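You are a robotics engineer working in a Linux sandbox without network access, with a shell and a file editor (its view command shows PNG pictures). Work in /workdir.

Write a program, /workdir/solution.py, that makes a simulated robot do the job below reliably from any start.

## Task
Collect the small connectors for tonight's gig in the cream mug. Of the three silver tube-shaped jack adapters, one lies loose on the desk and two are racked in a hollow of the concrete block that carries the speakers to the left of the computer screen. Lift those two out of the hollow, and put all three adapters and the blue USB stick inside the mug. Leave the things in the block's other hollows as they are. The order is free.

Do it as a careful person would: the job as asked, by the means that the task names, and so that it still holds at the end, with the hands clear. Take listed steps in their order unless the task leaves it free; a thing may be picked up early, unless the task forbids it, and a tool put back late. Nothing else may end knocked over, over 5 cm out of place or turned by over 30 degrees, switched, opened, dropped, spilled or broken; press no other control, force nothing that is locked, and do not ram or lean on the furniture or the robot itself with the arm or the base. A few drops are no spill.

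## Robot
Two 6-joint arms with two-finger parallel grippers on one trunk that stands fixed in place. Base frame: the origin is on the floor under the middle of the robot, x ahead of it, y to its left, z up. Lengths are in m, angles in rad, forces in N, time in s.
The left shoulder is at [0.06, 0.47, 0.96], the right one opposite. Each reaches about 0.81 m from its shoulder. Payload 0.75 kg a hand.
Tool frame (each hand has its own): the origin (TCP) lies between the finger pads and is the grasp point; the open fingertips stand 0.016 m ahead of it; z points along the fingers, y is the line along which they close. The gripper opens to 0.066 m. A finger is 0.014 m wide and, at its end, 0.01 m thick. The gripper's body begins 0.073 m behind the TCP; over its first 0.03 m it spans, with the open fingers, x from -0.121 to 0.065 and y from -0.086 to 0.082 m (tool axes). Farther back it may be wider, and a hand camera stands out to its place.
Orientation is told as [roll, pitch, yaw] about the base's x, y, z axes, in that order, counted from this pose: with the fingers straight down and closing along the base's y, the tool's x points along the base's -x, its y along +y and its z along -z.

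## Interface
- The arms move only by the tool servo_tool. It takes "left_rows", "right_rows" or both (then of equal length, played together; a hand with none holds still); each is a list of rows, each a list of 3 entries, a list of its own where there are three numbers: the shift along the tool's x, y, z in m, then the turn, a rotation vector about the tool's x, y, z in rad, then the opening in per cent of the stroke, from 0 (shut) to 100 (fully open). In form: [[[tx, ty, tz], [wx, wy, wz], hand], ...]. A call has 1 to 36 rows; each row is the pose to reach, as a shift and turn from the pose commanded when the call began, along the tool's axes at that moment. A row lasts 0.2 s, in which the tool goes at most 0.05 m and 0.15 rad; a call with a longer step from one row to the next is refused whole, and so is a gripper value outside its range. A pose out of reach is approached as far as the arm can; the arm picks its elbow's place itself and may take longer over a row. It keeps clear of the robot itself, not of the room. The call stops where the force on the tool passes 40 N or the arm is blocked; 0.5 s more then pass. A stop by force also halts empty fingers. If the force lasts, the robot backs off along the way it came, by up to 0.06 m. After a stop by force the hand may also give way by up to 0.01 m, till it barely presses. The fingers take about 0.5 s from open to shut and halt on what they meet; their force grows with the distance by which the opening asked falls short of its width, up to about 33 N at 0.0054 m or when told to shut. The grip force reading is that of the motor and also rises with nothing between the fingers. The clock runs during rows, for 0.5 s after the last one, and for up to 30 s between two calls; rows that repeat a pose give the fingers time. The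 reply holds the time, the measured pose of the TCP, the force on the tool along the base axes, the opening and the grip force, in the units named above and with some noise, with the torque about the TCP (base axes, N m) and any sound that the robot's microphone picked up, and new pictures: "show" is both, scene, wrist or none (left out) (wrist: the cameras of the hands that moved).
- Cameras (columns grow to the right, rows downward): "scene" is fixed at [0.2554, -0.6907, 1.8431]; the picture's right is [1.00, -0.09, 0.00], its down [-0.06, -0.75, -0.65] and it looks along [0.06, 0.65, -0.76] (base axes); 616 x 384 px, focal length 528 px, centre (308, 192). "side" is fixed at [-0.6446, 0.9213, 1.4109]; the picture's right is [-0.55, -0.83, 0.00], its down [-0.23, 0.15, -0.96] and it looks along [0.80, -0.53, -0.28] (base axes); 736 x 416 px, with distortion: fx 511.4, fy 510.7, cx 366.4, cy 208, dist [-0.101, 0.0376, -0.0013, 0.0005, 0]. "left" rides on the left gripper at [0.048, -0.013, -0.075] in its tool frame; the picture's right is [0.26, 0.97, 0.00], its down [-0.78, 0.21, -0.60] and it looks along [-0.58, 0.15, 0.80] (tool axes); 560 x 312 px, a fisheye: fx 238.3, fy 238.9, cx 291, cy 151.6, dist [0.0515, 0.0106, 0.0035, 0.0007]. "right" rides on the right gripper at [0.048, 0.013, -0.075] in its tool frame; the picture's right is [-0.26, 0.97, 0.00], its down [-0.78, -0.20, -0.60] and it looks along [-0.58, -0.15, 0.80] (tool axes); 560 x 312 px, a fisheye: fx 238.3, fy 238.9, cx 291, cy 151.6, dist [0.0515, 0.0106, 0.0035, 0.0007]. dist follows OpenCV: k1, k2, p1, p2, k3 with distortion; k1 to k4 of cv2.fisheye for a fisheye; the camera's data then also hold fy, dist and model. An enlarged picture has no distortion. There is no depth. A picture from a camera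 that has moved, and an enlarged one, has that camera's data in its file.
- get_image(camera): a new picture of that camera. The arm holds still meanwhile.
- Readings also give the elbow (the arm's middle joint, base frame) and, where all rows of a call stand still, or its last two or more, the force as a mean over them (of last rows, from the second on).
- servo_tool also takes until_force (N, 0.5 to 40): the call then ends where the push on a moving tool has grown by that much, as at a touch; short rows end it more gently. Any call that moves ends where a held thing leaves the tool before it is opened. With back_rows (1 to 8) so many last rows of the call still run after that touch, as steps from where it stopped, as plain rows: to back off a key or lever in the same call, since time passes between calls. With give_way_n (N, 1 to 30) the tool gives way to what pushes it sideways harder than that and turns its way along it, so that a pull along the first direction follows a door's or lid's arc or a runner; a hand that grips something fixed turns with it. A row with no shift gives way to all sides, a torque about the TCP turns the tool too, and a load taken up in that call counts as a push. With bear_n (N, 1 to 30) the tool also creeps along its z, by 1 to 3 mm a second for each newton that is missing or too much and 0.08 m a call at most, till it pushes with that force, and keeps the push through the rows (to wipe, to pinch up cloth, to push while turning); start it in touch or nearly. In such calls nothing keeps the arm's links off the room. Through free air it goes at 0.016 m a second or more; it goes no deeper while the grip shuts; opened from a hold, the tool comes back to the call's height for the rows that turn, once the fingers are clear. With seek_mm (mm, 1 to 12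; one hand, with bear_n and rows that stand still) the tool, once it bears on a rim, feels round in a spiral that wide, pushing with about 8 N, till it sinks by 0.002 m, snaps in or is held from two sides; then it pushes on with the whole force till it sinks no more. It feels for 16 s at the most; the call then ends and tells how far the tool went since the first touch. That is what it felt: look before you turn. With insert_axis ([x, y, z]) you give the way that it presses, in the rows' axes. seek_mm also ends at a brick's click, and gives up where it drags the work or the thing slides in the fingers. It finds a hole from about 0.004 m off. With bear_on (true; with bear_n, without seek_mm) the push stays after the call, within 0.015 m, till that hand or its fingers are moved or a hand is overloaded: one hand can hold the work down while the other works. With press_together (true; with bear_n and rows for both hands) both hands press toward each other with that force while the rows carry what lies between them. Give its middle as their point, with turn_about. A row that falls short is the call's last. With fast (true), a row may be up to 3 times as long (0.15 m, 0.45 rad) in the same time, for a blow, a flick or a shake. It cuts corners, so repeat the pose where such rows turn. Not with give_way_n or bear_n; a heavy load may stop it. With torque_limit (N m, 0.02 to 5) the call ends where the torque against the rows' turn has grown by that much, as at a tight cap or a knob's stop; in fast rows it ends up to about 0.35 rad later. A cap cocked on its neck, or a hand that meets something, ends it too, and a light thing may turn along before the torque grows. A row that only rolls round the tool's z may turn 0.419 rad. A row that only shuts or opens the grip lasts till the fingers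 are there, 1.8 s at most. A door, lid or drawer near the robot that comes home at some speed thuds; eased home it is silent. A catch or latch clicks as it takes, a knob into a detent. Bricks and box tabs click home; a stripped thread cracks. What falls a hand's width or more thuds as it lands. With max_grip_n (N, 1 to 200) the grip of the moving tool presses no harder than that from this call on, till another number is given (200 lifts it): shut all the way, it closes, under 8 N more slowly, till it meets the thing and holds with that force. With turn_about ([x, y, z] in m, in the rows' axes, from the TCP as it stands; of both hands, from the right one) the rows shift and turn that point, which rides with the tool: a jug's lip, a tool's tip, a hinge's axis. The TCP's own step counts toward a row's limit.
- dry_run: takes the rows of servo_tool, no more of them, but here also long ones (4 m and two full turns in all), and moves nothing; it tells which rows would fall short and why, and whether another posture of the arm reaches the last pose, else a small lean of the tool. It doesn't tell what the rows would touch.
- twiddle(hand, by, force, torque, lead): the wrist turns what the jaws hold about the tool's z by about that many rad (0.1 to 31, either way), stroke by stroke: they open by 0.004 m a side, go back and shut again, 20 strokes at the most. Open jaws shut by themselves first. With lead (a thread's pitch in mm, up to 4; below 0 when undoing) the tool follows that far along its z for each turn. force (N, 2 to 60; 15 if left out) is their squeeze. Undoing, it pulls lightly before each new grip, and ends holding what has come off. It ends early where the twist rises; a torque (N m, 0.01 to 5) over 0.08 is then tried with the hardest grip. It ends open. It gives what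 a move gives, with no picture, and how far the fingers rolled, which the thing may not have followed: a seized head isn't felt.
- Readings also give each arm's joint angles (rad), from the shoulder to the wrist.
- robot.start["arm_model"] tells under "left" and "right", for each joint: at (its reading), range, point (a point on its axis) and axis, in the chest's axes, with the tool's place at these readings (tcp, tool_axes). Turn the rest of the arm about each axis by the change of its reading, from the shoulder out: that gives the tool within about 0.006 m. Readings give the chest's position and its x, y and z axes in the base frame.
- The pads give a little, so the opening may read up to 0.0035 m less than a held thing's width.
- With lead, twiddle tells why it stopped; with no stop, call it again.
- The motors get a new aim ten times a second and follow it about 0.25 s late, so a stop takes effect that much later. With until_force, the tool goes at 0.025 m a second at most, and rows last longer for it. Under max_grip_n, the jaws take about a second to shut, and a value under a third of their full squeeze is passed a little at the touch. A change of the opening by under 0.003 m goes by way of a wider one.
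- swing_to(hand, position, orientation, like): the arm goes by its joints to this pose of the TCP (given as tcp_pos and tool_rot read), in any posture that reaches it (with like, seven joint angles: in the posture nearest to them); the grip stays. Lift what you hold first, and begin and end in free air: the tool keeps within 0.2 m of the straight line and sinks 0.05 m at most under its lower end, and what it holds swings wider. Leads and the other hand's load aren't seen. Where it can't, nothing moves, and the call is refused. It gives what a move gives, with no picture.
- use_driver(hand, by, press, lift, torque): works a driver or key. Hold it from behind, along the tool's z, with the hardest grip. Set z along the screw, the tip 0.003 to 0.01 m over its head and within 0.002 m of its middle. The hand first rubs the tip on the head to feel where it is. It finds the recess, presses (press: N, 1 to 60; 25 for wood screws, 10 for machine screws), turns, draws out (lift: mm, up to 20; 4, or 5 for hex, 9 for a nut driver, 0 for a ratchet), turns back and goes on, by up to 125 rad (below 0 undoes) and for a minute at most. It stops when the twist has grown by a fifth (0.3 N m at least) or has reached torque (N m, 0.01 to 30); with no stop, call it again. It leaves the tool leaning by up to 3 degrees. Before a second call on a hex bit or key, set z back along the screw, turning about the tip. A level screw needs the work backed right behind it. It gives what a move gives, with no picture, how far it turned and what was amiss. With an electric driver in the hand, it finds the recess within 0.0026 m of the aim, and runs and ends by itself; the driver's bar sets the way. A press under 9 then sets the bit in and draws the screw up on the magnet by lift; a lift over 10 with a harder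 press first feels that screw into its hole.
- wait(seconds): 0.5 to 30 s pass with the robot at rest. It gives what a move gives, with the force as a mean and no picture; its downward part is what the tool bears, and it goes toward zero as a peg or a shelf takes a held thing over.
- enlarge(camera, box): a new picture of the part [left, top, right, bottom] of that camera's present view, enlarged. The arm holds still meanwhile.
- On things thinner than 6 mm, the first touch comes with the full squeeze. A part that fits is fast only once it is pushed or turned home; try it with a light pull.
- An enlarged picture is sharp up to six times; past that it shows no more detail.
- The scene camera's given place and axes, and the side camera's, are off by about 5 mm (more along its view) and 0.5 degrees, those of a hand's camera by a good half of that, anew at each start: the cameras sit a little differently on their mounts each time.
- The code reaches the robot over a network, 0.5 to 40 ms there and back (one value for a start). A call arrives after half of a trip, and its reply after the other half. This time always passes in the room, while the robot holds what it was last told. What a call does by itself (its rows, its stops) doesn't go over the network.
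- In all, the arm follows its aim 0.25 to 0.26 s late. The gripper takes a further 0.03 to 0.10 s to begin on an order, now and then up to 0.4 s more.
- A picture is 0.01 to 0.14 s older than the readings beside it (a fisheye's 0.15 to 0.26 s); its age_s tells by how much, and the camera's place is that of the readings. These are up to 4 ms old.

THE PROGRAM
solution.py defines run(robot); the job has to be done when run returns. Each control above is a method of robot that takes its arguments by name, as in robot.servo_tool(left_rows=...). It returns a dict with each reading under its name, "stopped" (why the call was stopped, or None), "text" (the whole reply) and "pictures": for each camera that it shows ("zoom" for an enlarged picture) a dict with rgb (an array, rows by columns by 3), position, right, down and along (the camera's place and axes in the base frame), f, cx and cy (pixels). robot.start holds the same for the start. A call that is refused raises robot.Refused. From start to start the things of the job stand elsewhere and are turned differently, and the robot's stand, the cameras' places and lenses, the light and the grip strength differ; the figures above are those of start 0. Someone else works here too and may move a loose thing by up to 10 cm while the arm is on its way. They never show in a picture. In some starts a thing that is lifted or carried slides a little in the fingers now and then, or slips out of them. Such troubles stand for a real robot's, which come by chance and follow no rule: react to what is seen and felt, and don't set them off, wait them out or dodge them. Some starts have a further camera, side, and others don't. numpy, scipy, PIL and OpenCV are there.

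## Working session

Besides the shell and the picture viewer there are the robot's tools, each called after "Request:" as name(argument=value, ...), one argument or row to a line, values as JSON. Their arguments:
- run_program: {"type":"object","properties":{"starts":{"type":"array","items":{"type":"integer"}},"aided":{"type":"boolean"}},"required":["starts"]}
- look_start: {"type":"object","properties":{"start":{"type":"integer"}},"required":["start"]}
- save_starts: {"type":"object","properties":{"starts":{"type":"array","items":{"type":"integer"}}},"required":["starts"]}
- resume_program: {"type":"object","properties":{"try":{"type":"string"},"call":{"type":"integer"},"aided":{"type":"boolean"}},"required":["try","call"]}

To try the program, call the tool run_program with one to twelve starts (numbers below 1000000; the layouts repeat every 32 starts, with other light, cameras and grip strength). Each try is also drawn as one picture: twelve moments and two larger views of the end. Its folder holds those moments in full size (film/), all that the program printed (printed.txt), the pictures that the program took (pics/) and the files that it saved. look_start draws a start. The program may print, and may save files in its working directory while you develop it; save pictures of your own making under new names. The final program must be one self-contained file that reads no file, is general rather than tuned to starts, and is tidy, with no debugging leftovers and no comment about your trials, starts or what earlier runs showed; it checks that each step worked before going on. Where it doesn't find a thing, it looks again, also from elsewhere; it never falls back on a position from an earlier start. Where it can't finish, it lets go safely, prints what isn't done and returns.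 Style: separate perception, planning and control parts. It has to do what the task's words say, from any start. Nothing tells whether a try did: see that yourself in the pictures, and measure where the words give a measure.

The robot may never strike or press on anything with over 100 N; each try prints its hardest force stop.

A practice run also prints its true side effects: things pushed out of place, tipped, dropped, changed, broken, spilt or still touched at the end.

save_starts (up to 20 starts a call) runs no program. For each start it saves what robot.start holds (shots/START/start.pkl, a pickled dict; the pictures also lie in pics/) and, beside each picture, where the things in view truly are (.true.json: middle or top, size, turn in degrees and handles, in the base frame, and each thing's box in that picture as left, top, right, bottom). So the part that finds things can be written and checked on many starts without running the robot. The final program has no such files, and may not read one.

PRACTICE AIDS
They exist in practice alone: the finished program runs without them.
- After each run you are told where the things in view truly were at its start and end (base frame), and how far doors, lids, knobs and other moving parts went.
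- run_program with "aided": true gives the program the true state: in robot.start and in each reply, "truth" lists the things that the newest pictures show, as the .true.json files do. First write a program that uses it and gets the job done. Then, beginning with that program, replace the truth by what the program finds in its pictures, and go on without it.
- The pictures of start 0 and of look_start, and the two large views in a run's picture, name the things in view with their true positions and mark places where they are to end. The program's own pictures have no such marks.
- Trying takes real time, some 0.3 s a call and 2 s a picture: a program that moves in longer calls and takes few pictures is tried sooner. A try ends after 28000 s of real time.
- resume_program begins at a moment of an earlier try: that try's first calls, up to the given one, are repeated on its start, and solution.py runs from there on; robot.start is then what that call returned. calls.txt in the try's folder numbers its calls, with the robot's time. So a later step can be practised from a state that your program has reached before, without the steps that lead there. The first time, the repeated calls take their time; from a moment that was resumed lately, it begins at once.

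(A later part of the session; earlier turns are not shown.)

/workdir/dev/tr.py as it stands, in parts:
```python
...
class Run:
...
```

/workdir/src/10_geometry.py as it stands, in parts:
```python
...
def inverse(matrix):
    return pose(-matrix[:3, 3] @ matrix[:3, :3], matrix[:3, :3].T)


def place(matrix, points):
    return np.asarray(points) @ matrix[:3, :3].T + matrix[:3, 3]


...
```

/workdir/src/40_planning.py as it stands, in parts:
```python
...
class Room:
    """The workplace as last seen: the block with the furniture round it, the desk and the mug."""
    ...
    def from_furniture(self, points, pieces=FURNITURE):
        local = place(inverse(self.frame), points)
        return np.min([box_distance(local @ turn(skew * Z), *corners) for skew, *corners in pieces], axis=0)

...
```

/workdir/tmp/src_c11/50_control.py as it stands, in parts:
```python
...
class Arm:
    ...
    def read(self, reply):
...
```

```bash
cd /workdir && cat src/30_desk.py; cat dev/trace.py; cat dev/t.sh; cat dev/events.py; cat tmp/ed.py
```

```text
# --- the things on the desk --------------------------------------------------

def top_view(view, middle, reach, cell):
    """The picture laid on a level plane: the places, their colours and which of them it shows."""
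    steps = span(-reach, reach, cell)
    places = (middle + lattice(steps, steps, [0])).reshape(len(steps), -1, 3)
    pixels = view.pixels(places)
    return places, view.colours(pixels), view.shows(pixels)


def coolness(colours):
    """Blue against red. The wood of the desk is the warmest thing, in light and in shade."""
    return np.log((colours[..., 2] + 10) / (colours[..., 0] + 10))


def ramp(values, low, high):
    return np.clip((values - low) / (high - low), 0, 1).astype(np.float32)


def mean_under(kernel, values, seen, least=0.6):
    """The mean of the seen values under a kernel; it sinks where too few are seen."""
    kernel = (kernel / kernel.sum()).astype(np.float32)
    sums = cv2.filter2D(np.dstack([values * seen, seen]).astype(np.float32), -1, kernel, borderType=cv2.BORDER_CONSTANT)
    return sums[..., 0] / np.maximum(sums[..., 1], least)


def narrow_parts(image, width):
    """What rises above its surroundings in an image and is less than so many cells wide."""
    size = int(width / 2) * 2 + 1
    return image - cv2.morphologyEx(image, cv2.MORPH_OPEN, np.ones((size, size), np.uint8))


def busyness(colours, seen, cell):
    """The relative change of colour per millimetre at the edges round each cell."""
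    slopes = np.gradient(cv2.GaussianBlur(np.log(colours + 10), (0, 0), 0.0004 / cell), 1000 * cell, axis=(0, 1))
    steepness = np.sqrt(np.square(slopes).sum(0).mean(-1)) * cv2.erode(seen.astype(np.uint8), None)
    disc = cv2.getStructuringElement(cv2.MORPH_ELLIPSE, (int(0.009 / cell) | 1,) * 2)
    return cv2.morphologyEx(steepness, cv2.MORPH_CLOSE, disc)


def creaminess(colours, wood):
    return ramp(coolness(colours) - wood, 0.25, 0.6) * ramp(colours[..., 1], 90, 190) * (colours[..., 0] > colours[..., 2])


def connector_looks(shape, colours, seen, cell, known):
    """For each cell of a top view, how like a body, a plug and the bare desk it looks.

    Where the thing is known to be, a paler blue will do for the stick, since glare washes
    it out, and sharp edges will do for an adapter, since it mirrors the desk.
    """
    cool = coolness(colours)
    wood = np.percentile(cool[seen], 10)
    smooth = cv2.GaussianBlur(np.where(seen, cool, 2), (0, 0), 0.001 / cell)
    ground = smooth - narrow_parts(smooth, 0.026 / cell)
    blue = ramp(cool - wood, 0.6, 1.0) if known and shape.blue else ramp(cool - wood, 1.2, 1.6)
    odd = ramp(cool - ground, 0.1, 0.35)
    bare = 1 - np.maximum(odd, ramp(ground - wood, 0.45, 0.7))
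    if shape.blue:
        dark = ramp(narrow_parts(-np.log(colours[..., 1] + 10), 0.04 / cell), 0.3, 0.7)
        return blue, (odd + dark) / 2 * (1 - blue), bare
    other = np.maximum(blue, ramp(cool - wood, 0.4, 0.7) * ramp(colours[..., 1], 170, 210))
    other = cv2.dilate(other - narrow_parts(other, 0.004 / cell), np.ones((int(0.004 / cell) | 1,) * 2, np.uint8))
    metal = odd * (1 - other)
    if known:
        busy = ramp(busyness(colours, seen, cell), 0.035, 0.1)
        metal, bare = 0.4 * metal + 0.6 * busy, 0.4 * bare + 0.6 * (1 - busy)
    return metal, metal, bare


def find_connectors(view, shape, spot, reach, cell, headings=None, count=1):
    """Connectors that lie within reach of a point of the desk: (merit, connector), best first."""
    known = headings is not None
    headings = headings if known else span(0, 350, 10) * DEG
    margin, middle = 0.044, spot + shape.height / 2 * Z
    places, colours, seen = top_view(view, middle, reach + margin, cell)
    if seen.mean() < 0.05:
        return []
    body_look, plug_look, bare = connector_looks(shape, colours, seen, cell, known)
    steps, sight = span(-margin, margin, cell), middle - view.camera[:3, 3]
    rays = lattice(steps, steps, [0]).reshape(len(steps), -1, 1, 3) + np.outer(span(-0.3, 0.3, 0.15) * shape.height, sight / sight[2])
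    merits = []
    for heading in headings:
        local = rays @ turn(heading * Z) + shape.length / 2 * X
        body, plug = (box_distance(local, *box).min(-1) for box in shape.parts())
        thick, thin = mean_under(body < 0, body_look, seen), mean_under((plug < 0) & (body > 0), plug_look, seen)
        fill = 0.85 * thick + 0.15 * thin if shape.blue else np.sqrt(np.maximum(thick * thin, 0))
        outside, (along, across, _) = np.minimum(body, plug), np.moveaxis(local[:, :, 2], -1, 0)
        sides = (along < 0, along > shape.length, across > 0, across < 0)
        taken = [mean_under((outside > 0.002) & (outside < 0.008) & side, 1 - bare, seen, 0.3) for side in sides]
        merits.append(fill - 0.5 * np.mean(taken[2:], 0) - 0.5 * np.max(taken, 0))
    merit, best_heading = np.max(merits, 0), np.argmax(merits, 0)
    merit[np.abs(places - spot)[..., :2].max(-1) > reach] = -1
    found = []
    for _ in range(count):
        best = np.unravel_index(merit.argmax(), merit.shape)
        lying = level_pose(places[best], headings[best_heading[best]]) @ pose(-shape.length / 2 * X)
        found.append((merit[best], Item(shape, lying)))
        merit[np.linalg.norm(places - places[best], axis=-1) < 0.04] = -1
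    return found


def grain_heading(view, connector):
    """The connector's heading, from the way that its edges and glints run."""
    places, colours, seen = top_view(view, connector.middle(), 0.032, 0.0005)
    local = place(inverse(connector.pose), places)
    near = np.min([box_distance(local, *box) for box in connector.shape.parts()], 0) < 0.003
    near &= cv2.erode(seen.astype(np.uint8), np.ones((7, 7), np.uint8)) > 0
    slope_x, slope_y = np.gradient(cv2.GaussianBlur(np.log(colours + 10), (0, 0), 1), axis=(0, 1))
    rough = heading_of(connector.pose[:3, 0])
    slopes = ((slope_y - 1j * slope_x) * np.exp(-1j * rough))[near]
    return rough + np.angle((slopes ** 2)[np.abs(slopes.imag) < 0.6 * np.abs(slopes.real)].sum()) / 2


def find_again(view, shape, spot, reach, heading):
    """A connector whose place and heading are roughly known, found closely: (merit, connector)."""
    for _, rough in find_connectors(view, shape, spot, reach, 0.0007, heading + span(-20, 20, 8) * DEG):
        foot = rough.middle() - shape.height / 2 * Z
        return find_connectors(view, shape, foot, 0.006, 0.0007, [grain_heading(view, rough)])[0]
    return 0, None


def with_plug(view, stick):
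    """The stick, turned end for end if the outline of its plug shows better that way."""
    _, (low, high) = stick.shape.parts()
    corners = [(low[0] + 0.003, low[1], high[2]), (high[0], low[1], high[2]), high, (low[0] + 0.003, high[1], high[2])]
    sides = [np.linspace(*ends, 8)[1:-1] for ends in zip(corners, corners[1:])]
    shifts = lattice(span(-0.005, 0.005, 0.0005), span(-0.003, 0.003, 0.0005), [0])
    gap = max(1.0, 0.0006 * view.focal[0] / np.linalg.norm(stick.middle() - view.camera[:3, 3]))

    def support(option):
        curves = [view.pixels(place(option.pose, side + shifts[:, None])) for side in sides]
        return np.prod([edge_support(view, [curve], gap) for curve in curves], 0).max()

    return max(stick, Item(stick.shape, stick.pose @ level_pose(low[0] * X, np.pi)), key=support)


def mug_edges(camera):
    """The edge of a mug's bore and its silhouette, as a camera sees them; all in the mug's frame."""
    facing, half = heading_of(camera), np.arccos(min(MUG_RADIUS / np.hypot(*camera[:2]), 1))

    def arc(radius, height, first, last):
        angle = facing + np.linspace(first, last, int(abs(last - first) / 0.13) + 2)
        return np.column_stack([radius * np.cos(angle), radius * np.sin(angle), height + 0 * angle])

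    lip = MUG_HEIGHT - 0.002
    top, foot = arc(MUG_RADIUS, lip, half, 2 * np.pi - half), arc(MUG_RADIUS, 0.003, -half, half)
    wall = [foot, np.linspace(top[-1], foot[0], 10), np.linspace(foot[-1], top[0], 10)]
    return [arc(MUG_BORE, lip, 2 * np.pi, 0), top] + (wall if half > 0.7 else [])


def fit_mug(view, guess):
    """The mug's pose from its edges, and the merit of the fit, which sinks if the rim is hidden."""
    camera, rim = place(inverse(guess), view.camera[:3, 3]), pose(MUG_HEIGHT * Z)
    edges = mug_edges(camera)

    def outline(view, change):
        return [view.pixels(place(guess @ rim @ nudge(np.r_[change, 0]) @ inverse(rim), edge)) for edge in edges]

    reaches = np.array([0.006, 0.005, 0.0035, 0.0025, 0.0015, 0.001]) / np.linalg.norm(camera - MUG_HEIGHT * Z)
    change, merit = fit_outline([view], outline, [0.008, 0.008, 0.012, 0.04, 0.04], reaches, rising_step)
    return shifted(guess, change[:3]), merit * min(view.shows(outline(view, change)[0]).mean() / 0.5, 1)


def find_mug(view, spot, reach, slack=0.016):
    """The upright mug within reach of a point of the desk, whose level may be off by slack, and the fit's merit."""
    cell, fits = 0.0015, []
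    steps = span(-0.048, 0.048, cell)
    radius = np.hypot(*np.meshgrid(steps, steps))
    above = max(view.camera[2, 3] - spot[2] - MUG_HEIGHT, 0.05)
    for rise in np.linspace(-slack, slack, int(20 * slack / above) + 2):
        places, colours, seen = top_view(view, spot + (MUG_HEIGHT + rise) * Z, reach + 0.048, cell)
        if seen.mean() < 0.05:
            continue
        cream = creaminess(colours, np.percentile(coolness(colours[seen]), 10))
        rim, outside, inside = (mean_under((radius > low) & (radius < high), cream, seen) for low, high in
                                ((MUG_BORE, MUG_RADIUS), (MUG_RADIUS + 0.002, 0.047), (0.026, MUG_BORE - 0.002)))
        score = (rim - 0.5 * (outside + inside)) * (np.abs(places - spot)[..., :2].max(-1) <= reach)
        best = np.unravel_index(score.argmax(), score.shape)
        fits.append(fit_mug(view, pose(places[best] - MUG_HEIGHT * Z)))
    return max(fits, key=lambda fit: fit[1], default=(None, 0))


def with_handle(view, mug):
    """The mug's pose, turned to where the picture shows its handle or cannot show it."""
    body = np.vstack([circle(MUG_RADIUS + 0.002, height) for height in (0, MUG_HEIGHT)])
    covered = np.zeros(view.rgb.shape[:2], np.uint8)
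    cv2.fillConvexPoly(covered, cv2.convexHull(view.pixels(place(mug, body)).astype(np.int32)), 255)
    turned = [level_pose(mug[:3, 3], heading) for heading in np.arange(0, 360, 3) * DEG]
    pixels = view.pixels(np.array([place(option, HANDLE_LOOP) for option in turned]))
    seen, colours = view.shows(pixels) & (view.colours(pixels, covered) == 0), view.colours(pixels)
    cream = creaminess(colours, np.percentile(coolness(colours), 10))
    score = np.where(seen, cream, 0.3).mean(1)
    return turned[np.argmax(sum(np.roll(score, shift) for shift in range(-2, 3)))]


import pickle,time as _time
np.set_printoptions(precision=3,suppress=True,linewidth=170)
def six(T): return np.r_[T[:3,3]*1e3,turn_vector(T[:3,:3])/DEG].round(1)
LOG=[]; CAP=700
def say(*a): LOG.append(('%d '%len(SPY.log))+' '.join(map(str,a)))
class Spy:
    def __init__(s,robot):
        s.r=robot; s.start=robot.start; s.Refused=robot.Refused; s.pics=[]; s.log=[]; s.rd=robot.start; s.now=[t for t in robot.start.get('truth',[]) if t['name'] in('jack adapter','usb stick','mug')]
    def __getattr__(s,name):
        f=getattr(s.r,name)
        def g(**k):
            if len(s.log)>CAP: raise SystemExit('cap')
            r=f(**k); rest={a:b for a,b in r.items() if a not in('pictures','text')}
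            if 'truth' in rest: s.now=rest['truth']=[t for t in rest['truth'] if t['name'] in('jack adapter','usb stick','mug','wooden shim','leather pick pouch')]
            s.log.append((name,rest))
            if "left_tcp_pos" in rest: s.rd=rest
            if r.get('stopped'): say('STOP',r['stopped'],r['text'][:0])
            if 'sound' in r['text'] or 'hear' in r['text']: say('SOUND',[l for l in r['text'].split('\n') if 'sound' in l or 'hear' in l])
            for c,p in (r.get('pictures') or {}).items():
                E=JOB.helper if k.get('camera')=='right' or c=='right' else JOB.eyes
                s.pics.append(dict(p,rgb=cv2.imencode('.png',np.asarray(p['rgb']))[1],call=len(s.log),truth=s.now,hand=E.arm.tool,opening=E.arm.opening,mount=E.mount,side=E.arm.side,
                   held=E.arm.held and (E.arm.held.shape.name,E.arm.held.pose),block=JOB.room and JOB.room.block,mug=JOB.room and JOB.room.mug,tag=STACK[-1] if STACK else ''))
            return r
        return g
STACK=[]
def _wrap(name,show):
    f=globals()[name]
    def g(*a,**k):
        t=_time.process_time(); r=f(*a,**k); say(' ',name,'p%d'%(len(SPY.pics)-1),show(r,*a),'%.1fs'%(_time.process_time()-t)); return r
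    globals()[name]=g
def mm(p): return (np.asarray(p)*1e3).round(1)
def hd(T):
    z=T[:3,2]; y=T[:3,1]; h=heading_of(np.cross(y,Z)); f=np.array([np.cos(h),np.sin(h),0])
    return 'h%.0f d%.0f l%.0f'%(h/DEG,np.arctan2(-z[2],z@f)/DEG,np.arcsin(y[2])/DEG)
def truth(): return ' '.join('%s%s y%d t%d'%(t['name'][0],mm(t['centre']).round().astype(int),t['yaw'],t['tilt']) for t in SPY.now)
_wrap('find_mount',lambda r,*a:(six(r[0]),round(r[1],2)))
_wrap('find_block',lambda r,*a:(six(r[0]) if r[0] is not None else None,round(r[1],2)))
_wrap('find_mug',lambda r,*a:(mm(r[0][:3,3]) if r[0] is not None else None,round(float(r[1]),2)))
_wrap('with_handle',lambda r,*a:'%.0f'%(heading_of(r[:3,0])/DEG))
_wrap('find_barrel_faces',lambda r,*a:' '.join('%.2f%s'%(m,mm(p)) for m,p in r)+' '+truth())
_wrap('find_again',lambda r,*a:'%.2f%s h%.0f'%(r[0],mm(r[1].middle()),heading_of(r[1].pose[:3,0])/DEG) if r[1] else None)
_fc=find_connectors
_wrap('find_connectors',lambda r,*a:' '.join('%.2f%s h%.0f'%(m,mm(c.middle()),heading_of(c.pose[:3,0])/DEG) for m,c in r if m>.15))
_wrap('plan_desk_grasp',lambda r,*a:'%s tip %s op %.0f gap %.0f'%(hd(r.tool),mm(place(r.tool,TIP)),r.opening*1e3,r.gap*1e3))
_wrap('plan_barrel_grasp',lambda r,*a:r and '%s heel %s op %.0f gap %.1f'%(hd(r.tool),mm(place(r.tool,HEEL)),r.opening*1e3,r.gap*1e3))
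_wrap('plan_stroke',lambda r,room,held,*a:[(hd(T),mm(place(T,held.at(0))),'slope %.1f'%(np.arcsin((T@held.pose)[2,0])/DEG)) for T in r])
def hp(S): return '%s h%.1f p%.1f r%.1f'%(mm(S[:3,3]),heading_of(S[:3,0])/DEG,np.arcsin(S[2,0])/DEG,np.arcsin(S[2,1])/DEG)
_wrap('follow_shim',lambda r,*a:'%.2f'%r[1])
_wrap('find_shim',lambda r,*a:'%s %.2f'%(hp(r[0]),r[1]))
_wrap('plan_swing',lambda r,S:'%.0f rake %s %.2f'%(r/DEG,hd(S@plan_rake(S)),stretch(S@plan_rake(S))))
_wrap('plan_shim_return',lambda r,*a:hp(r))
_wrap('plan_release',lambda r,room,hand,held,*a:'%s mid %s'%(hd(r),mm(place(r,held.middle()))))
_fc2=find_connectors
def find_connectors(*a,**k): return (_fc if len(a)>5 else _fc2)(*a,**k)
def _method(cls,name,show=None):
    f=getattr(cls,name)
    def g(self,*a,**k):
        if not show: say(name,*[x.name for x in a if isinstance(x,Shape)]); STACK.append(name)
        try: r=f(self,*a,**k)
        except Exception as e:
            if not hasattr(e,'said'): e.said=1; say('EXC in',name,repr(e))
            raise
        finally:
            if not show: STACK.pop()
        if show: say(' ',name,'p%d'%(len(SPY.pics)-1),show(self,r,*a))
        return r
    setattr(cls,name,g)
for _n in('calibrate','locate_block','fetch_racked','fetch_loose','deliver','take_barrel','take_shim','pass_shim','lay_shim_back','pull_forward','search','look_into_hollow','put_down'): _method(Job,_n)
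_method(Job,'steer',lambda s,r,T,*a:'heel %s miss %s F %s'%(mm(place(s.in_block_frame(),HEEL)),mm(place(s.in_block_frame(),HEEL)-place(T,HEEL)),np.round(SPY.rd['left_force'])))
_method(Job,'grip',lambda s,r,*a:'op %.1f held %s %s'%(s.arm.opening*1e3,six(s.arm.held.pose),truth()))
_method(Job,'sight_mug',lambda s,r,*a:'mug %s held mid %s %s'%(mm(s.room.mug[:3,3]),mm(place(s.arm.tool,s.arm.held.middle())-s.room.mug[:3,3]),truth()))
_method(Arm,'touch_down',lambda s,r,*a:'%.1f F %s'%(r*1e3,np.round(SPY.rd[s.side+'_force'])))
_method(Job,'sight_shim',lambda s,r,e,*a:'%s | in hand %s'%(hp(r),six(inverse(r)@e.arm.tool@inverse(SHIM_HOLDS[e.arm.side]))))
_method(Job,'sight_held_shim',lambda s,r:str(six(s.arm.held.pose)))
_method(Job,'grip_shim',lambda s,r,a:'op %.1f %s'%(a.opening*1e3,truth()))
def run(robot):
    global SPY,JOB
    SPY=Spy(robot); JOB=Job(SPY)
    try: JOB.run()
    finally:
        open('trace.txt','w').write('\n'.join(LOG)+'\n'); pickle.dump(dict(pics=SPY.pics,log=SPY.log),open('data.pkl','wb'))
        print('calls',len(SPY.log),'pics',len(SPY.pics),'cpu',round(_time.process_time()))
#!/bin/sh
# t.sh RUN_START from to: trace lines, shortened
sed -e 's/STOP stopped in \(row [0-9]*\).*limit at \([0-9]*\) N.*/STOP \1 \2N/' -e "s/Setback('stopped in.*/stop/" -e 's/array(//g; s/np.float64//g; s/  */ /g; s/\[ /[/g' $(ls -d /workdir/runs/$1 /workdir/runs/$1* 2>/dev/null | head -1)/trace.txt | awk -v a=${2:-0} -v b=${3:-99999} '$1>=a && $1<=b' | cut -c1-${4:-150}
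"""events.py RUN...: moves of the things while not held, setbacks, max true state at the end"""
import sys,glob,pickle,numpy as np,re
for pat in sys.argv[1:]:
  for d in sorted(glob.glob('/workdir/runs/'+pat+'*')):
    try: log=pickle.load(open(d+'/data.pkl','rb'))['log']
    except Exception as e: print(d,e); continue
    tr=open(d+'/trace.txt').read().split('\n'); ev=[]; prev=None
    for i,(n,r) in enumerate(log):
        if 'truth' not in r: continue
        now=[(t['name'][0],np.array(t['centre'])) for t in r['truth']]
        if prev:
            for k,c in now:
                old=[p for q,p in prev if q==k]
                gone=[p for p in old if not any(q==k and np.linalg.norm(p-x)<.004 for q,x in now)]
                if old and min(np.linalg.norm(c-p) for p in old)>.006 and gone:
                    p=min(gone,key=lambda p:np.linalg.norm(c-p))
                    if abs(c[2]-p[2])<.003 and (c[2]<.808 or k=='m' or abs(c[2]-1)<.001): ev.append('%d:%s%s>%s'%(i+1,k,(p*1e3).astype(int)[:2],((c-p)*1e3).round().astype(int)[:2]))
        prev=now if not prev else now+[(q,p) for q,p in prev if q!='j' and not any(q==k for k,_ in now)]
    mug=[c for k,c in prev if k=='m'][0]
    last=[r['truth'] for n,r in log if 'truth' in r and sum(t['name']!='mug' for t in r['truth'])==4]
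    ok=last and ''.join(t['name'][0] if np.linalg.norm(np.array(t['centre'])[:2]-mug[:2])<.05 and .809<t['centre'][2]<.9 else '!' for t in last[-1] if t['name']!='mug')
    print(d.split('/')[-1],'in:',ok,'moves:',*ev,'|',*[re.sub(r"EXC in (\w+) Setback\('(the )?",'',l)[:45] for l in tr if 'EXC' in l or 'STOP' in l or 'SOUND' in l])
def sub(f,a,b):
    s=open(f).read(); assert s.count(a)==1,(f,a,s.count(a)); open(f,'w').write(s.replace(a,b))
J='src/60_job.py'; P='src/40_planning.py'; C='src/50_control.py'; D='src/30_desk.py'; G='src/10_geometry.py'; B='src/25_block.py'; V='src/20_camera.py'; T='dev/trace.py'
import re
S='src/35_shim.py'
def resub(f,a,b):
    s=open(f).read(); s2,n=re.subn(a,lambda m:b,s,flags=re.S); assert n==1,(a,n); open(f,'w').write(s2)
```

```bash
cd /workdir && ls runs | tail -5; dev/t.sh 057_start1 0 400 170 | grep -v "steer\|find_barrel" | head -90; cat dev/w.sh
```

```text
056_start1
056_start3
056_start9
057_start1
057_start3
4 calibrate
11 find_mount p2 ([-2.8, -0.3, -2. , 0.2, 0. , 0.1]), (0.75)) 1.3s
11 locate_block
14 find_block p3 ([690.9, 257.7, 1011.7, -3.8, -2.9, 29.5]), (0.91)) 5.2s
14 look_into_hollow
30 take_shim
33 follow_shim p11 0.91 2.1s
33 find_shim p11 [745. -262.2 970.8] h74.1 p-3.6 r1.1 0.91 3.0s
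37 follow_shim p13 1.00 1.0s
37 sight_shim p13 [729.2 -279.1 980.3] h76.6 p-1.3 r2.4 | in hand [-2.4 76.1 90.6 -1.4 3.2 -57.4]
37 plan_swing p13 -28 rake h2 d25 l-1 0.00 0.0s
49 touch_down p13 952.4 F [-2. -1. 6.]
50 truth p14 j[692 283 1000] y-58 t90 m[464 33 847] y-85 t0 j[714 250 1000] y-60 t90 j[524 130 806] y-90 t90 u[596 70 804] y-90 t90 w[745 -215 973] y-104 t0 l[805 -202 98
57 follow_shim p16 0.68 1.0s
57 EXC in sight_shim Setback('the shim is not where it was')
57 take_shim
60 follow_shim p17 0.94 2.2s
60 find_shim p17 [707.7 -268.9 973.3] h72.2 p0.9 r1.4 0.94 3.0s
64 follow_shim p19 0.99 1.1s
64 sight_shim p19 [707.2 -269.9 974.4] h71.9 p0.7 r0.6 | in hand [-28.9 84.5 97.6 1.9 1.8 -54.8]
64 plan_swing p19 -16 rake h-3 d28 l1 0.00 0.0s
74 touch_down p19 958.7 F [-10. -4. 5.]
75 truth p20 j[692 283 1000] y-58 t90 m[464 33 847] y-85 t0 j[714 250 1000] y-60 t90 j[524 130 806] y-90 t90 u[596 70 804] y-90 t90 w[724 -208 973] y-111 t0 l[805 -202 98
82 follow_shim p22 1.00 1.4s
82 sight_shim p22 [685.9 -258.8 977.5] h65.3 p0.8 r-0.2 | in hand [-83.6 25.3 71.6 0.7 0.5 -9.2]
94 touch_down p23 975.0 F [-33. -5. 0.]
95 truth p24 j[692 283 1000] y-58 t90 m[464 33 847] y-85 t0 j[714 250 1000] y-60 t90 j[524 130 806] y-90 t90 u[596 70 804] y-90 t90 w[707 -200 973] y-116 t0 l[805 -202 98
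98 touch_down p24 974.6 F [35. 4. 7.]
99 truth p25 j[692 283 1000] y-58 t90 m[464 33 847] y-85 t0 j[714 250 1000] y-60 t90 j[524 130 806] y-90 t90 u[596 70 804] y-90 t90 w[708 -201 973] y-115 t0 l[805 -202 98
100 grip_shim p25 op 17.1 j[692 283 1000] y-58 t90 m[464 33 847] y-85 t0 j[714 250 1000] y-60 t90 j[524 130 806] y-90 t90 u[596 70 804] y-90 t90 w[710 -202 974] y-113 t1 
103 STOP stopped in row 8 (right hand): the held thing left the tool; the commanded pose is now the measured one 
104 EXC in take_shim Setback('the wooden shim has slipped out of the fingers')
106 take_shim
109 follow_shim p26 1.00 2.1s
109 find_shim p26 [677.9 -294.9 969.5] h68.8 p3.1 r0.3 1.00 2.9s
113 follow_shim p28 1.00 1.1s
113 sight_shim p28 [668.9 -293.8 978.7] h65.4 p-0.6 r1.4 | in hand [-36.2 75.5 82.5 1.6 -2.2 -51.3]
113 plan_swing p28 -4 rake h-10 d42 l-0 0.00 0.0s
126 touch_down p28 971.5 F [0. 0. 8.]
127 truth p29 j[692 283 1000] y-58 t90 m[464 33 847] y-85 t0 j[714 250 1000] y-60 t90 j[524 130 806] y-90 t90 u[596 70 804] y-90 t90 w[696 -233 973] y-116 t0 l[805 -202 9
134 follow_shim p31 0.90 1.3s
134 sight_shim p31 [672.4 -290.5 978.1] h64.0 p1.0 r0.7 | in hand [-86.6 12.9 77.8 0.1 1.8 -2.6]
147 touch_down p32 975.1 F [17. -2. 12.]
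148 truth p33 j[692 283 1000] y-58 t90 m[464 33 847] y-85 t0 j[714 250 1000] y-60 t90 j[524 130 806] y-90 t90 u[596 70 804] y-90 t90 w[696 -233 973] y-117 t0 l[805 -202 9
151 touch_down p33 974.7 F [14. -3. 10.]
152 truth p34 j[692 283 1000] y-58 t90 m[464 33 847] y-85 t0 j[714 250 1000] y-60 t90 j[524 130 806] y-90 t90 u[596 70 804] y-90 t90 w[697 -233 973] y-114 t0 l[805 -202 9
153 grip_shim p34 op 16.8 j[692 283 1000] y-58 t90 m[464 33 847] y-85 t0 j[714 250 1000] y-60 t90 j[524 130 806] y-90 t90 u[596 70 804] y-90 t90 w[701 -234 974] y-113 t0 
155 pass_shim
161 follow_shim p36 0.63 1.8s
161 EXC in sight_shim Setback('the shim is not where it was')
162 pass_shim
169 follow_shim p38 0.89 1.7s
169 sight_shim p38 [316.3 -78.3 1094.3] h98.6 p-5.8 r3.2 | in hand [75.5 -12.7 13.4 -2.7 -5.8 1.6]
172 follow_shim p40 0.94 0.3s
172 sight_shim p40 [317.6 -79.5 1096.1] h97.9 p-6.0 r4.1 | in hand [36.7 0.9 -2.2 -0.8 -0.2 0.9]
177 follow_shim p42 0.85 0.4s
177 sight_shim p42 [318.8 -80.5 1096.3] h97.7 p-5.6 r4.5 | in hand [1.4 1.4 -1.4 -0.6 0.3 0.1]
179 grip_shim p42 op 17.1 j[692 283 1000] y-58 t90 m[464 33 847] y-85 t0 j[714 250 1000] y-60 t90 j[524 130 806] y-90 t90 u[596 70 804] y-90 t90 w[318 -9 1093] y-79 t6
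181 truth p43 j[692 283 1000] y-58 t90 m[464 33 847] y-85 t0 j[714 250 1000] y-60 t90 j[524 130 806] y-90 t90 u[596 70 804] y-90 t90 w[317 -9 1093] y-80 t6 op 39.8 [325.9
182 pull_forward
182 look_into_hollow
194 plan_barrel_grasp p50 h0 d9 l0 heel [18.6 -18.5 3.8] op 20 gap 2.8 0.3s
194 pass_shim
203 follow_shim p52 0.88 2.0s
203 sight_shim p52 [338.9 -55.5 1103.3] h92.4 p8.5 r-1.2 | in hand [-67. 11. 46.3 1.3 2.7 -2.5]
207 follow_shim p54 0.95 0.4s
207 sight_shim p54 [338.8 -62.6 1102.6] h92.2 p8.7 r-2.9 | in hand [-20.2 -1.7 20.9 1.5 0.3 0.2]
212 follow_shim p56 0.96 0.4s
212 sight_shim p56 [338.1 -63.2 1103. ] h92.1 p8.6 r-4.9 | in hand [0. -1. -1.3 2.2 0.1 -0.1]
218 grip_shim p56 op 16.9 j[692 283 1000] y-58 t90 m[464 33 847] y-85 t0 j[714 250 1000] y-60 t90 j[524 130 806] y-90 t90 u[596 70 804] y-90 t90 w[334 2 1108] y-88 t9
220 lay_shim_back
220 plan_shim_return p56 [674.9 -277.9 981.2] h54.6 p-2.1 r1.7 0.0s
233 touch_down p56 974.6 F [-14. -2. 4.]
234 truth p57 j[692 283 1000] y-58 t90 m[464 33 847] y-85 t0 j[714 250 1000] y-60 t90 j[524 130 806] y-90 t90 u[596 70 804] y-90 t90 w[712 -222 976] y-126 t2 l[805 -202 9
236 truth p58 j[692 283 1000] y-58 t90 m[464 33 847] y-85 t0 j[714 250 1000] y-60 t90 j[524 130 806] y-90 t90 u[596 70 804] y-90 t90 w[711 -222 973] y-125 t0 l[805 -202 9
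#!/bin/sh
# trace with the shim's truth only
dev/t.sh $1 ${2:-0} ${3:-9999} 400 | sed 's/j\[[^]]* 8[0-9][0-9]\] y[-0-9]* t[0-9]* *//g; s/[mul]\[[^]]*\] y[-0-9]* t[0-9]* *//g' | sed 's/j\[[^]]* 1000\] y[-0-9]* t[0-9]* *//g' | cut -c1-${4:-200}
```

```bash
cd /workdir && dev/w.sh 057_start3 30 110 170 | head -30; cat dev/tr.py
```

```text
31 follow_shim p11 0.94 2.1s
31 find_shim p11 [702.3 -281.8 937. ] h86.6 p8.4 r0.8 0.94 3.0s
35 follow_shim p13 1.00 1.1s
35 sight_shim p13 [691.6 -264.3 958.3] h80.8 p1.0 r0.4 | in hand [-66. 67.2 73.1 4.8 -4.4 -49. ]
35 plan_swing p13 -16 rake h6 d38 l1 0.00 0.0s
41 touch_down p13 964.7 F [10. 6. 12.]
42 truth p14 w[695 -215 973] y-104 t0 op 0.0 [723.6 -249.7 965.1] [10.5, 5.3, 11.0]
49 follow_shim p16 0.96 1.0s
49 sight_shim p16 [651.8 -261.7 967.6] h73.8 p0.0 r0.7 | in hand [-77.4 10.2 62.2 -0.2 -0.4 -9.2]
61 touch_down p17 971.0 F [-5. -2. 8.]
62 truth p18 w[672 -209 973] y-109 t0 op 39.9 [662.2 -240.3 971.1] [-3.9, -1.8, 7.7]
65 touch_down p18 970.4 F [11. -1. 15.]
66 truth p19 w[672 -209 973] y-109 t0 op 27.2 [660. -239.3 970.5] [11.2, -3.0, 14.9]
67 grip_shim p19 op 17.1 w[672 -208 974] y-110 t2 
71 pass_shim
77 follow_shim p21 0.83 2.2s
77 sight_shim p21 [313. -84.1 1073.9] h85.6 p7.7 r-0.1 | in hand [89. -10.1 20.9 0.8 1.6 4.4]
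80 follow_shim p23 0.93 0.4s
80 sight_shim p23 [311.5 -84.6 1077.7] h85.4 p7.6 r0.1 | in hand [35.5 -0.1 -4.3 -0.1 -0.2 0.2]
83 follow_shim p25 0.83 0.4s
83 sight_shim p25 [311.6 -84.6 1080.2] h85.5 p7.5 r0.1 | in hand [-0.7 0.9 -2.2 -0.4 -0.1 -0. ]
87 grip_shim p25 op 16.8 w[332 -10 1104] y-93 t5
89 truth p26 w[332 -10 1104] y-93 t5 op 39.8 [330.5 -46.6 1096.2] [2.7, 0.8, -0.4]
90 pull_forward
90 look_into_hollow
102 find_barrel_faces p33 0.58[6.7 -19.5 6.6] 0.56[1.9 19.7 6.8] 0.28[29.7 -19. 5.9] w[546 209 1044] y29 t19 2.5s
102 plan_barrel_grasp p33 h0 d18 l0 heel [18.7 -18.5 3.8] op 20 gap 2.8 0.4s
102 pass_shim
exec(open('/workdir/dev/load.py').read())
SHAPES={True:STICK,False:ADAPTER,**{x.name:x for x in(STICK,ADAPTER,SHIM)}}
class Run:
    def __init__(s,run):
        s.dir=sorted(glob.glob(f'/workdir/runs/{run}*'))[0]; d=pickle.load(open(s.dir+'/data.pkl','rb')); s.pics=d['pics']; s.log=d['log']
    def __getitem__(s,i):
        p=s.pics[i]; h=p['held'] and Item(SHAPES[p['held'][0]],p['held'][1])
        v=View(dict(p,rgb=cv2.imdecode(p['rgb'],1)),p['hand'],p['opening'],p['mount'],h); v.p=p; v.block=p['block']; v.mug=p['mug']; return v
    def calls(s,a,b,frame=np.eye(4),point=HEEL,side='left'):
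        for i in range(a,b+1):
            n,r=s.log[i-1]
            if 'left_tcp_pos' not in r: continue
            T=inverse(frame)@readpose(r,side)
            print(i,n[:5],'t%.1f'%r['time'],(place(T,point)*1e3).round(1),hd(T),np.round(r[side+'_force']),'op %.1f g %.0f'%(r[side+'_opening']*1e3,r[side+'_gripper_force']))
def hd(T):
    z=T[:3,2]; y=T[:3,1]; h=heading_of(np.cross(y,Z)); f=np.array([np.cos(h),np.sin(h),0])
    return 'h%.0f d%.0f l%.0f'%(h/DEG,np.arctan2(-z[2],z@f)/DEG,np.arcsin(y[2])/DEG)
```

```bash
cd /workdir && cat > tmp/gh.py <<'EOF'
exec(open('dev/tr.py').read())
import re
for d in sorted(glob.glob('runs/04[3-5]_*')):
    try: tr=open(d+'/trace.txt').read().split('\n'); R=Run(d.split('/')[-1])
    except Exception as e: continue
    for l in tr:
        m=re.match(r'\d+\s+find_connectors p(\d+) (\d\.\d+)\[([^\]]*)\] h(-?\d+) [\d.]+s',l)
        if not m: continue
        p=R.pics[int(m[1])]
        if p.get('model')=='fisheye': continue
        c=np.array(m[3].split(),float)/1e3
        room=Room(p['block']); loc=place(inverse(room.frame),c)
        dist=min([np.linalg.norm(np.array(t['centre'])-c) for t in p['truth'] if t['name']!='mug'],default=9)
        if float(m[2])>.4 and (dist>.04 or float(m[2])<.68): print(d[5:],m[1],m[2],(loc*1e3).round(),'true' if dist<.04 else 'GHOST %.0f'%(dist*1e3),'furn %.0f'%(room.from_furniture(c)*1e3))
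EOF
python3 tmp/gh.py
```

```text
043_start208 40 0.64 [-171. -134. -186.] true furn 138
043_start210 42 0.66 [-152. -136. -178.] true furn 127
043_start212 39 0.66 [-154. -118. -187.] true furn 115
043_start213 56 0.61 [-156. -109. -189.] true furn 109
043_start214 39 0.65 [-161. -122. -186.] true furn 122
043_start217 122 0.62 [-175. -116. -187.] true furn 128
043_start219 40 0.58 [-163. -129. -183.] true furn 128
043_start225 40 0.66 [-165. -103. -191.] true furn 112
045_start226 52 0.63 [-156. -116. -188.] true furn 114
045_start226 58 0.63 [-157.  -93. -191.] true furn 99
045_start228 37 0.64 [-155. -119. -189.] true furn 115
045_start230 51 0.63 [-156.  -96. -195.] true furn 101
045_start230 64 0.61 [-275. -485. -198.] GHOST 213 furn 79
045_start230 69 0.66 [-274. -494. -199.] GHOST 221 furn 74
045_start230 74 0.66 [-274. -493. -198.] GHOST 220 furn 74
045_start230 79 0.68 [-274. -495. -199.] GHOST 222 furn 74
045_start230 85 0.68 [-274. -488. -198.] GHOST 215 furn 77
045_start230 107 0.62 [-275. -485. -198.] GHOST 212 furn 79
045_start230 112 0.66 [-274. -491. -198.] GHOST 217 furn 75
045_start230 118 0.68 [-274. -495. -198.] GHOST 221 furn 74
045_start230 123 0.69 [-274. -495. -198.] GHOST 221 furn 74
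045_start230 129 0.67 [-274. -490. -198.] GHOST 216 furn 76
045_start230 142 0.62 [-274. -485. -198.] GHOST 212 furn 77
045_start230 147 0.65 [-274. -483. -197.] GHOST 210 furn 78
045_start230 152 0.69 [-274. -489. -198.] GHOST 215 furn 76
045_start230 158 0.64 [-274. -471. -201.] GHOST 199 furn 84
045_start230 164 0.67 [-274. -489. -197.] GHOST 215 furn 76
045_start232 38 0.63 [-149. -116. -190.] true furn 109
045_start233 45 0.66 [-155. -110. -188.] true furn 109
045_start233 58 0.59 [-269. -484. -188.] GHOST 257 furn 74
045_start233 64 0.59 [-268. -494. -189.] GHOST 266 furn 68
045_start233 69 0.66 [-277. -345. -188.] GHOST 144 furn 189
045_start233 77 0.60 [-268. -502. -189.] GHOST 274 furn 66
045_start233 82 0.60 [-268. -499. -188.] GHOST 271 furn 67
045_start233 107 0.58 [-267. -494. -191.] GHOST 264 furn 67
045_start233 112 0.60 [-267. -497. -188.] GHOST 267 furn 67
045_start233 117 0.59 [-267. -502. -188.] GHOST 272 furn 65
045_start233 122 0.59 [-267. -497. -188.] GHOST 268 furn 66
045_start233 127 0.58 [-267. -495. -189.] GHOST 266 furn 67
045_start233 140 0.59 [-268. -495. -188.] GHOST 266 furn 67
045_start233 145 0.59 [-267. -502. -189.] GHOST 272 furn 65
045_start233 150 0.59 [-268. -490. -190.] GHOST 261 furn 70
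045_start241 46 0.63 [-209.  -71. -186.] true furn 135
045_start257 40 0.63 [-171. -108. -190.] true furn 119
045_start289 38 0.65 [-165. -103. -190.] true furn 112
```

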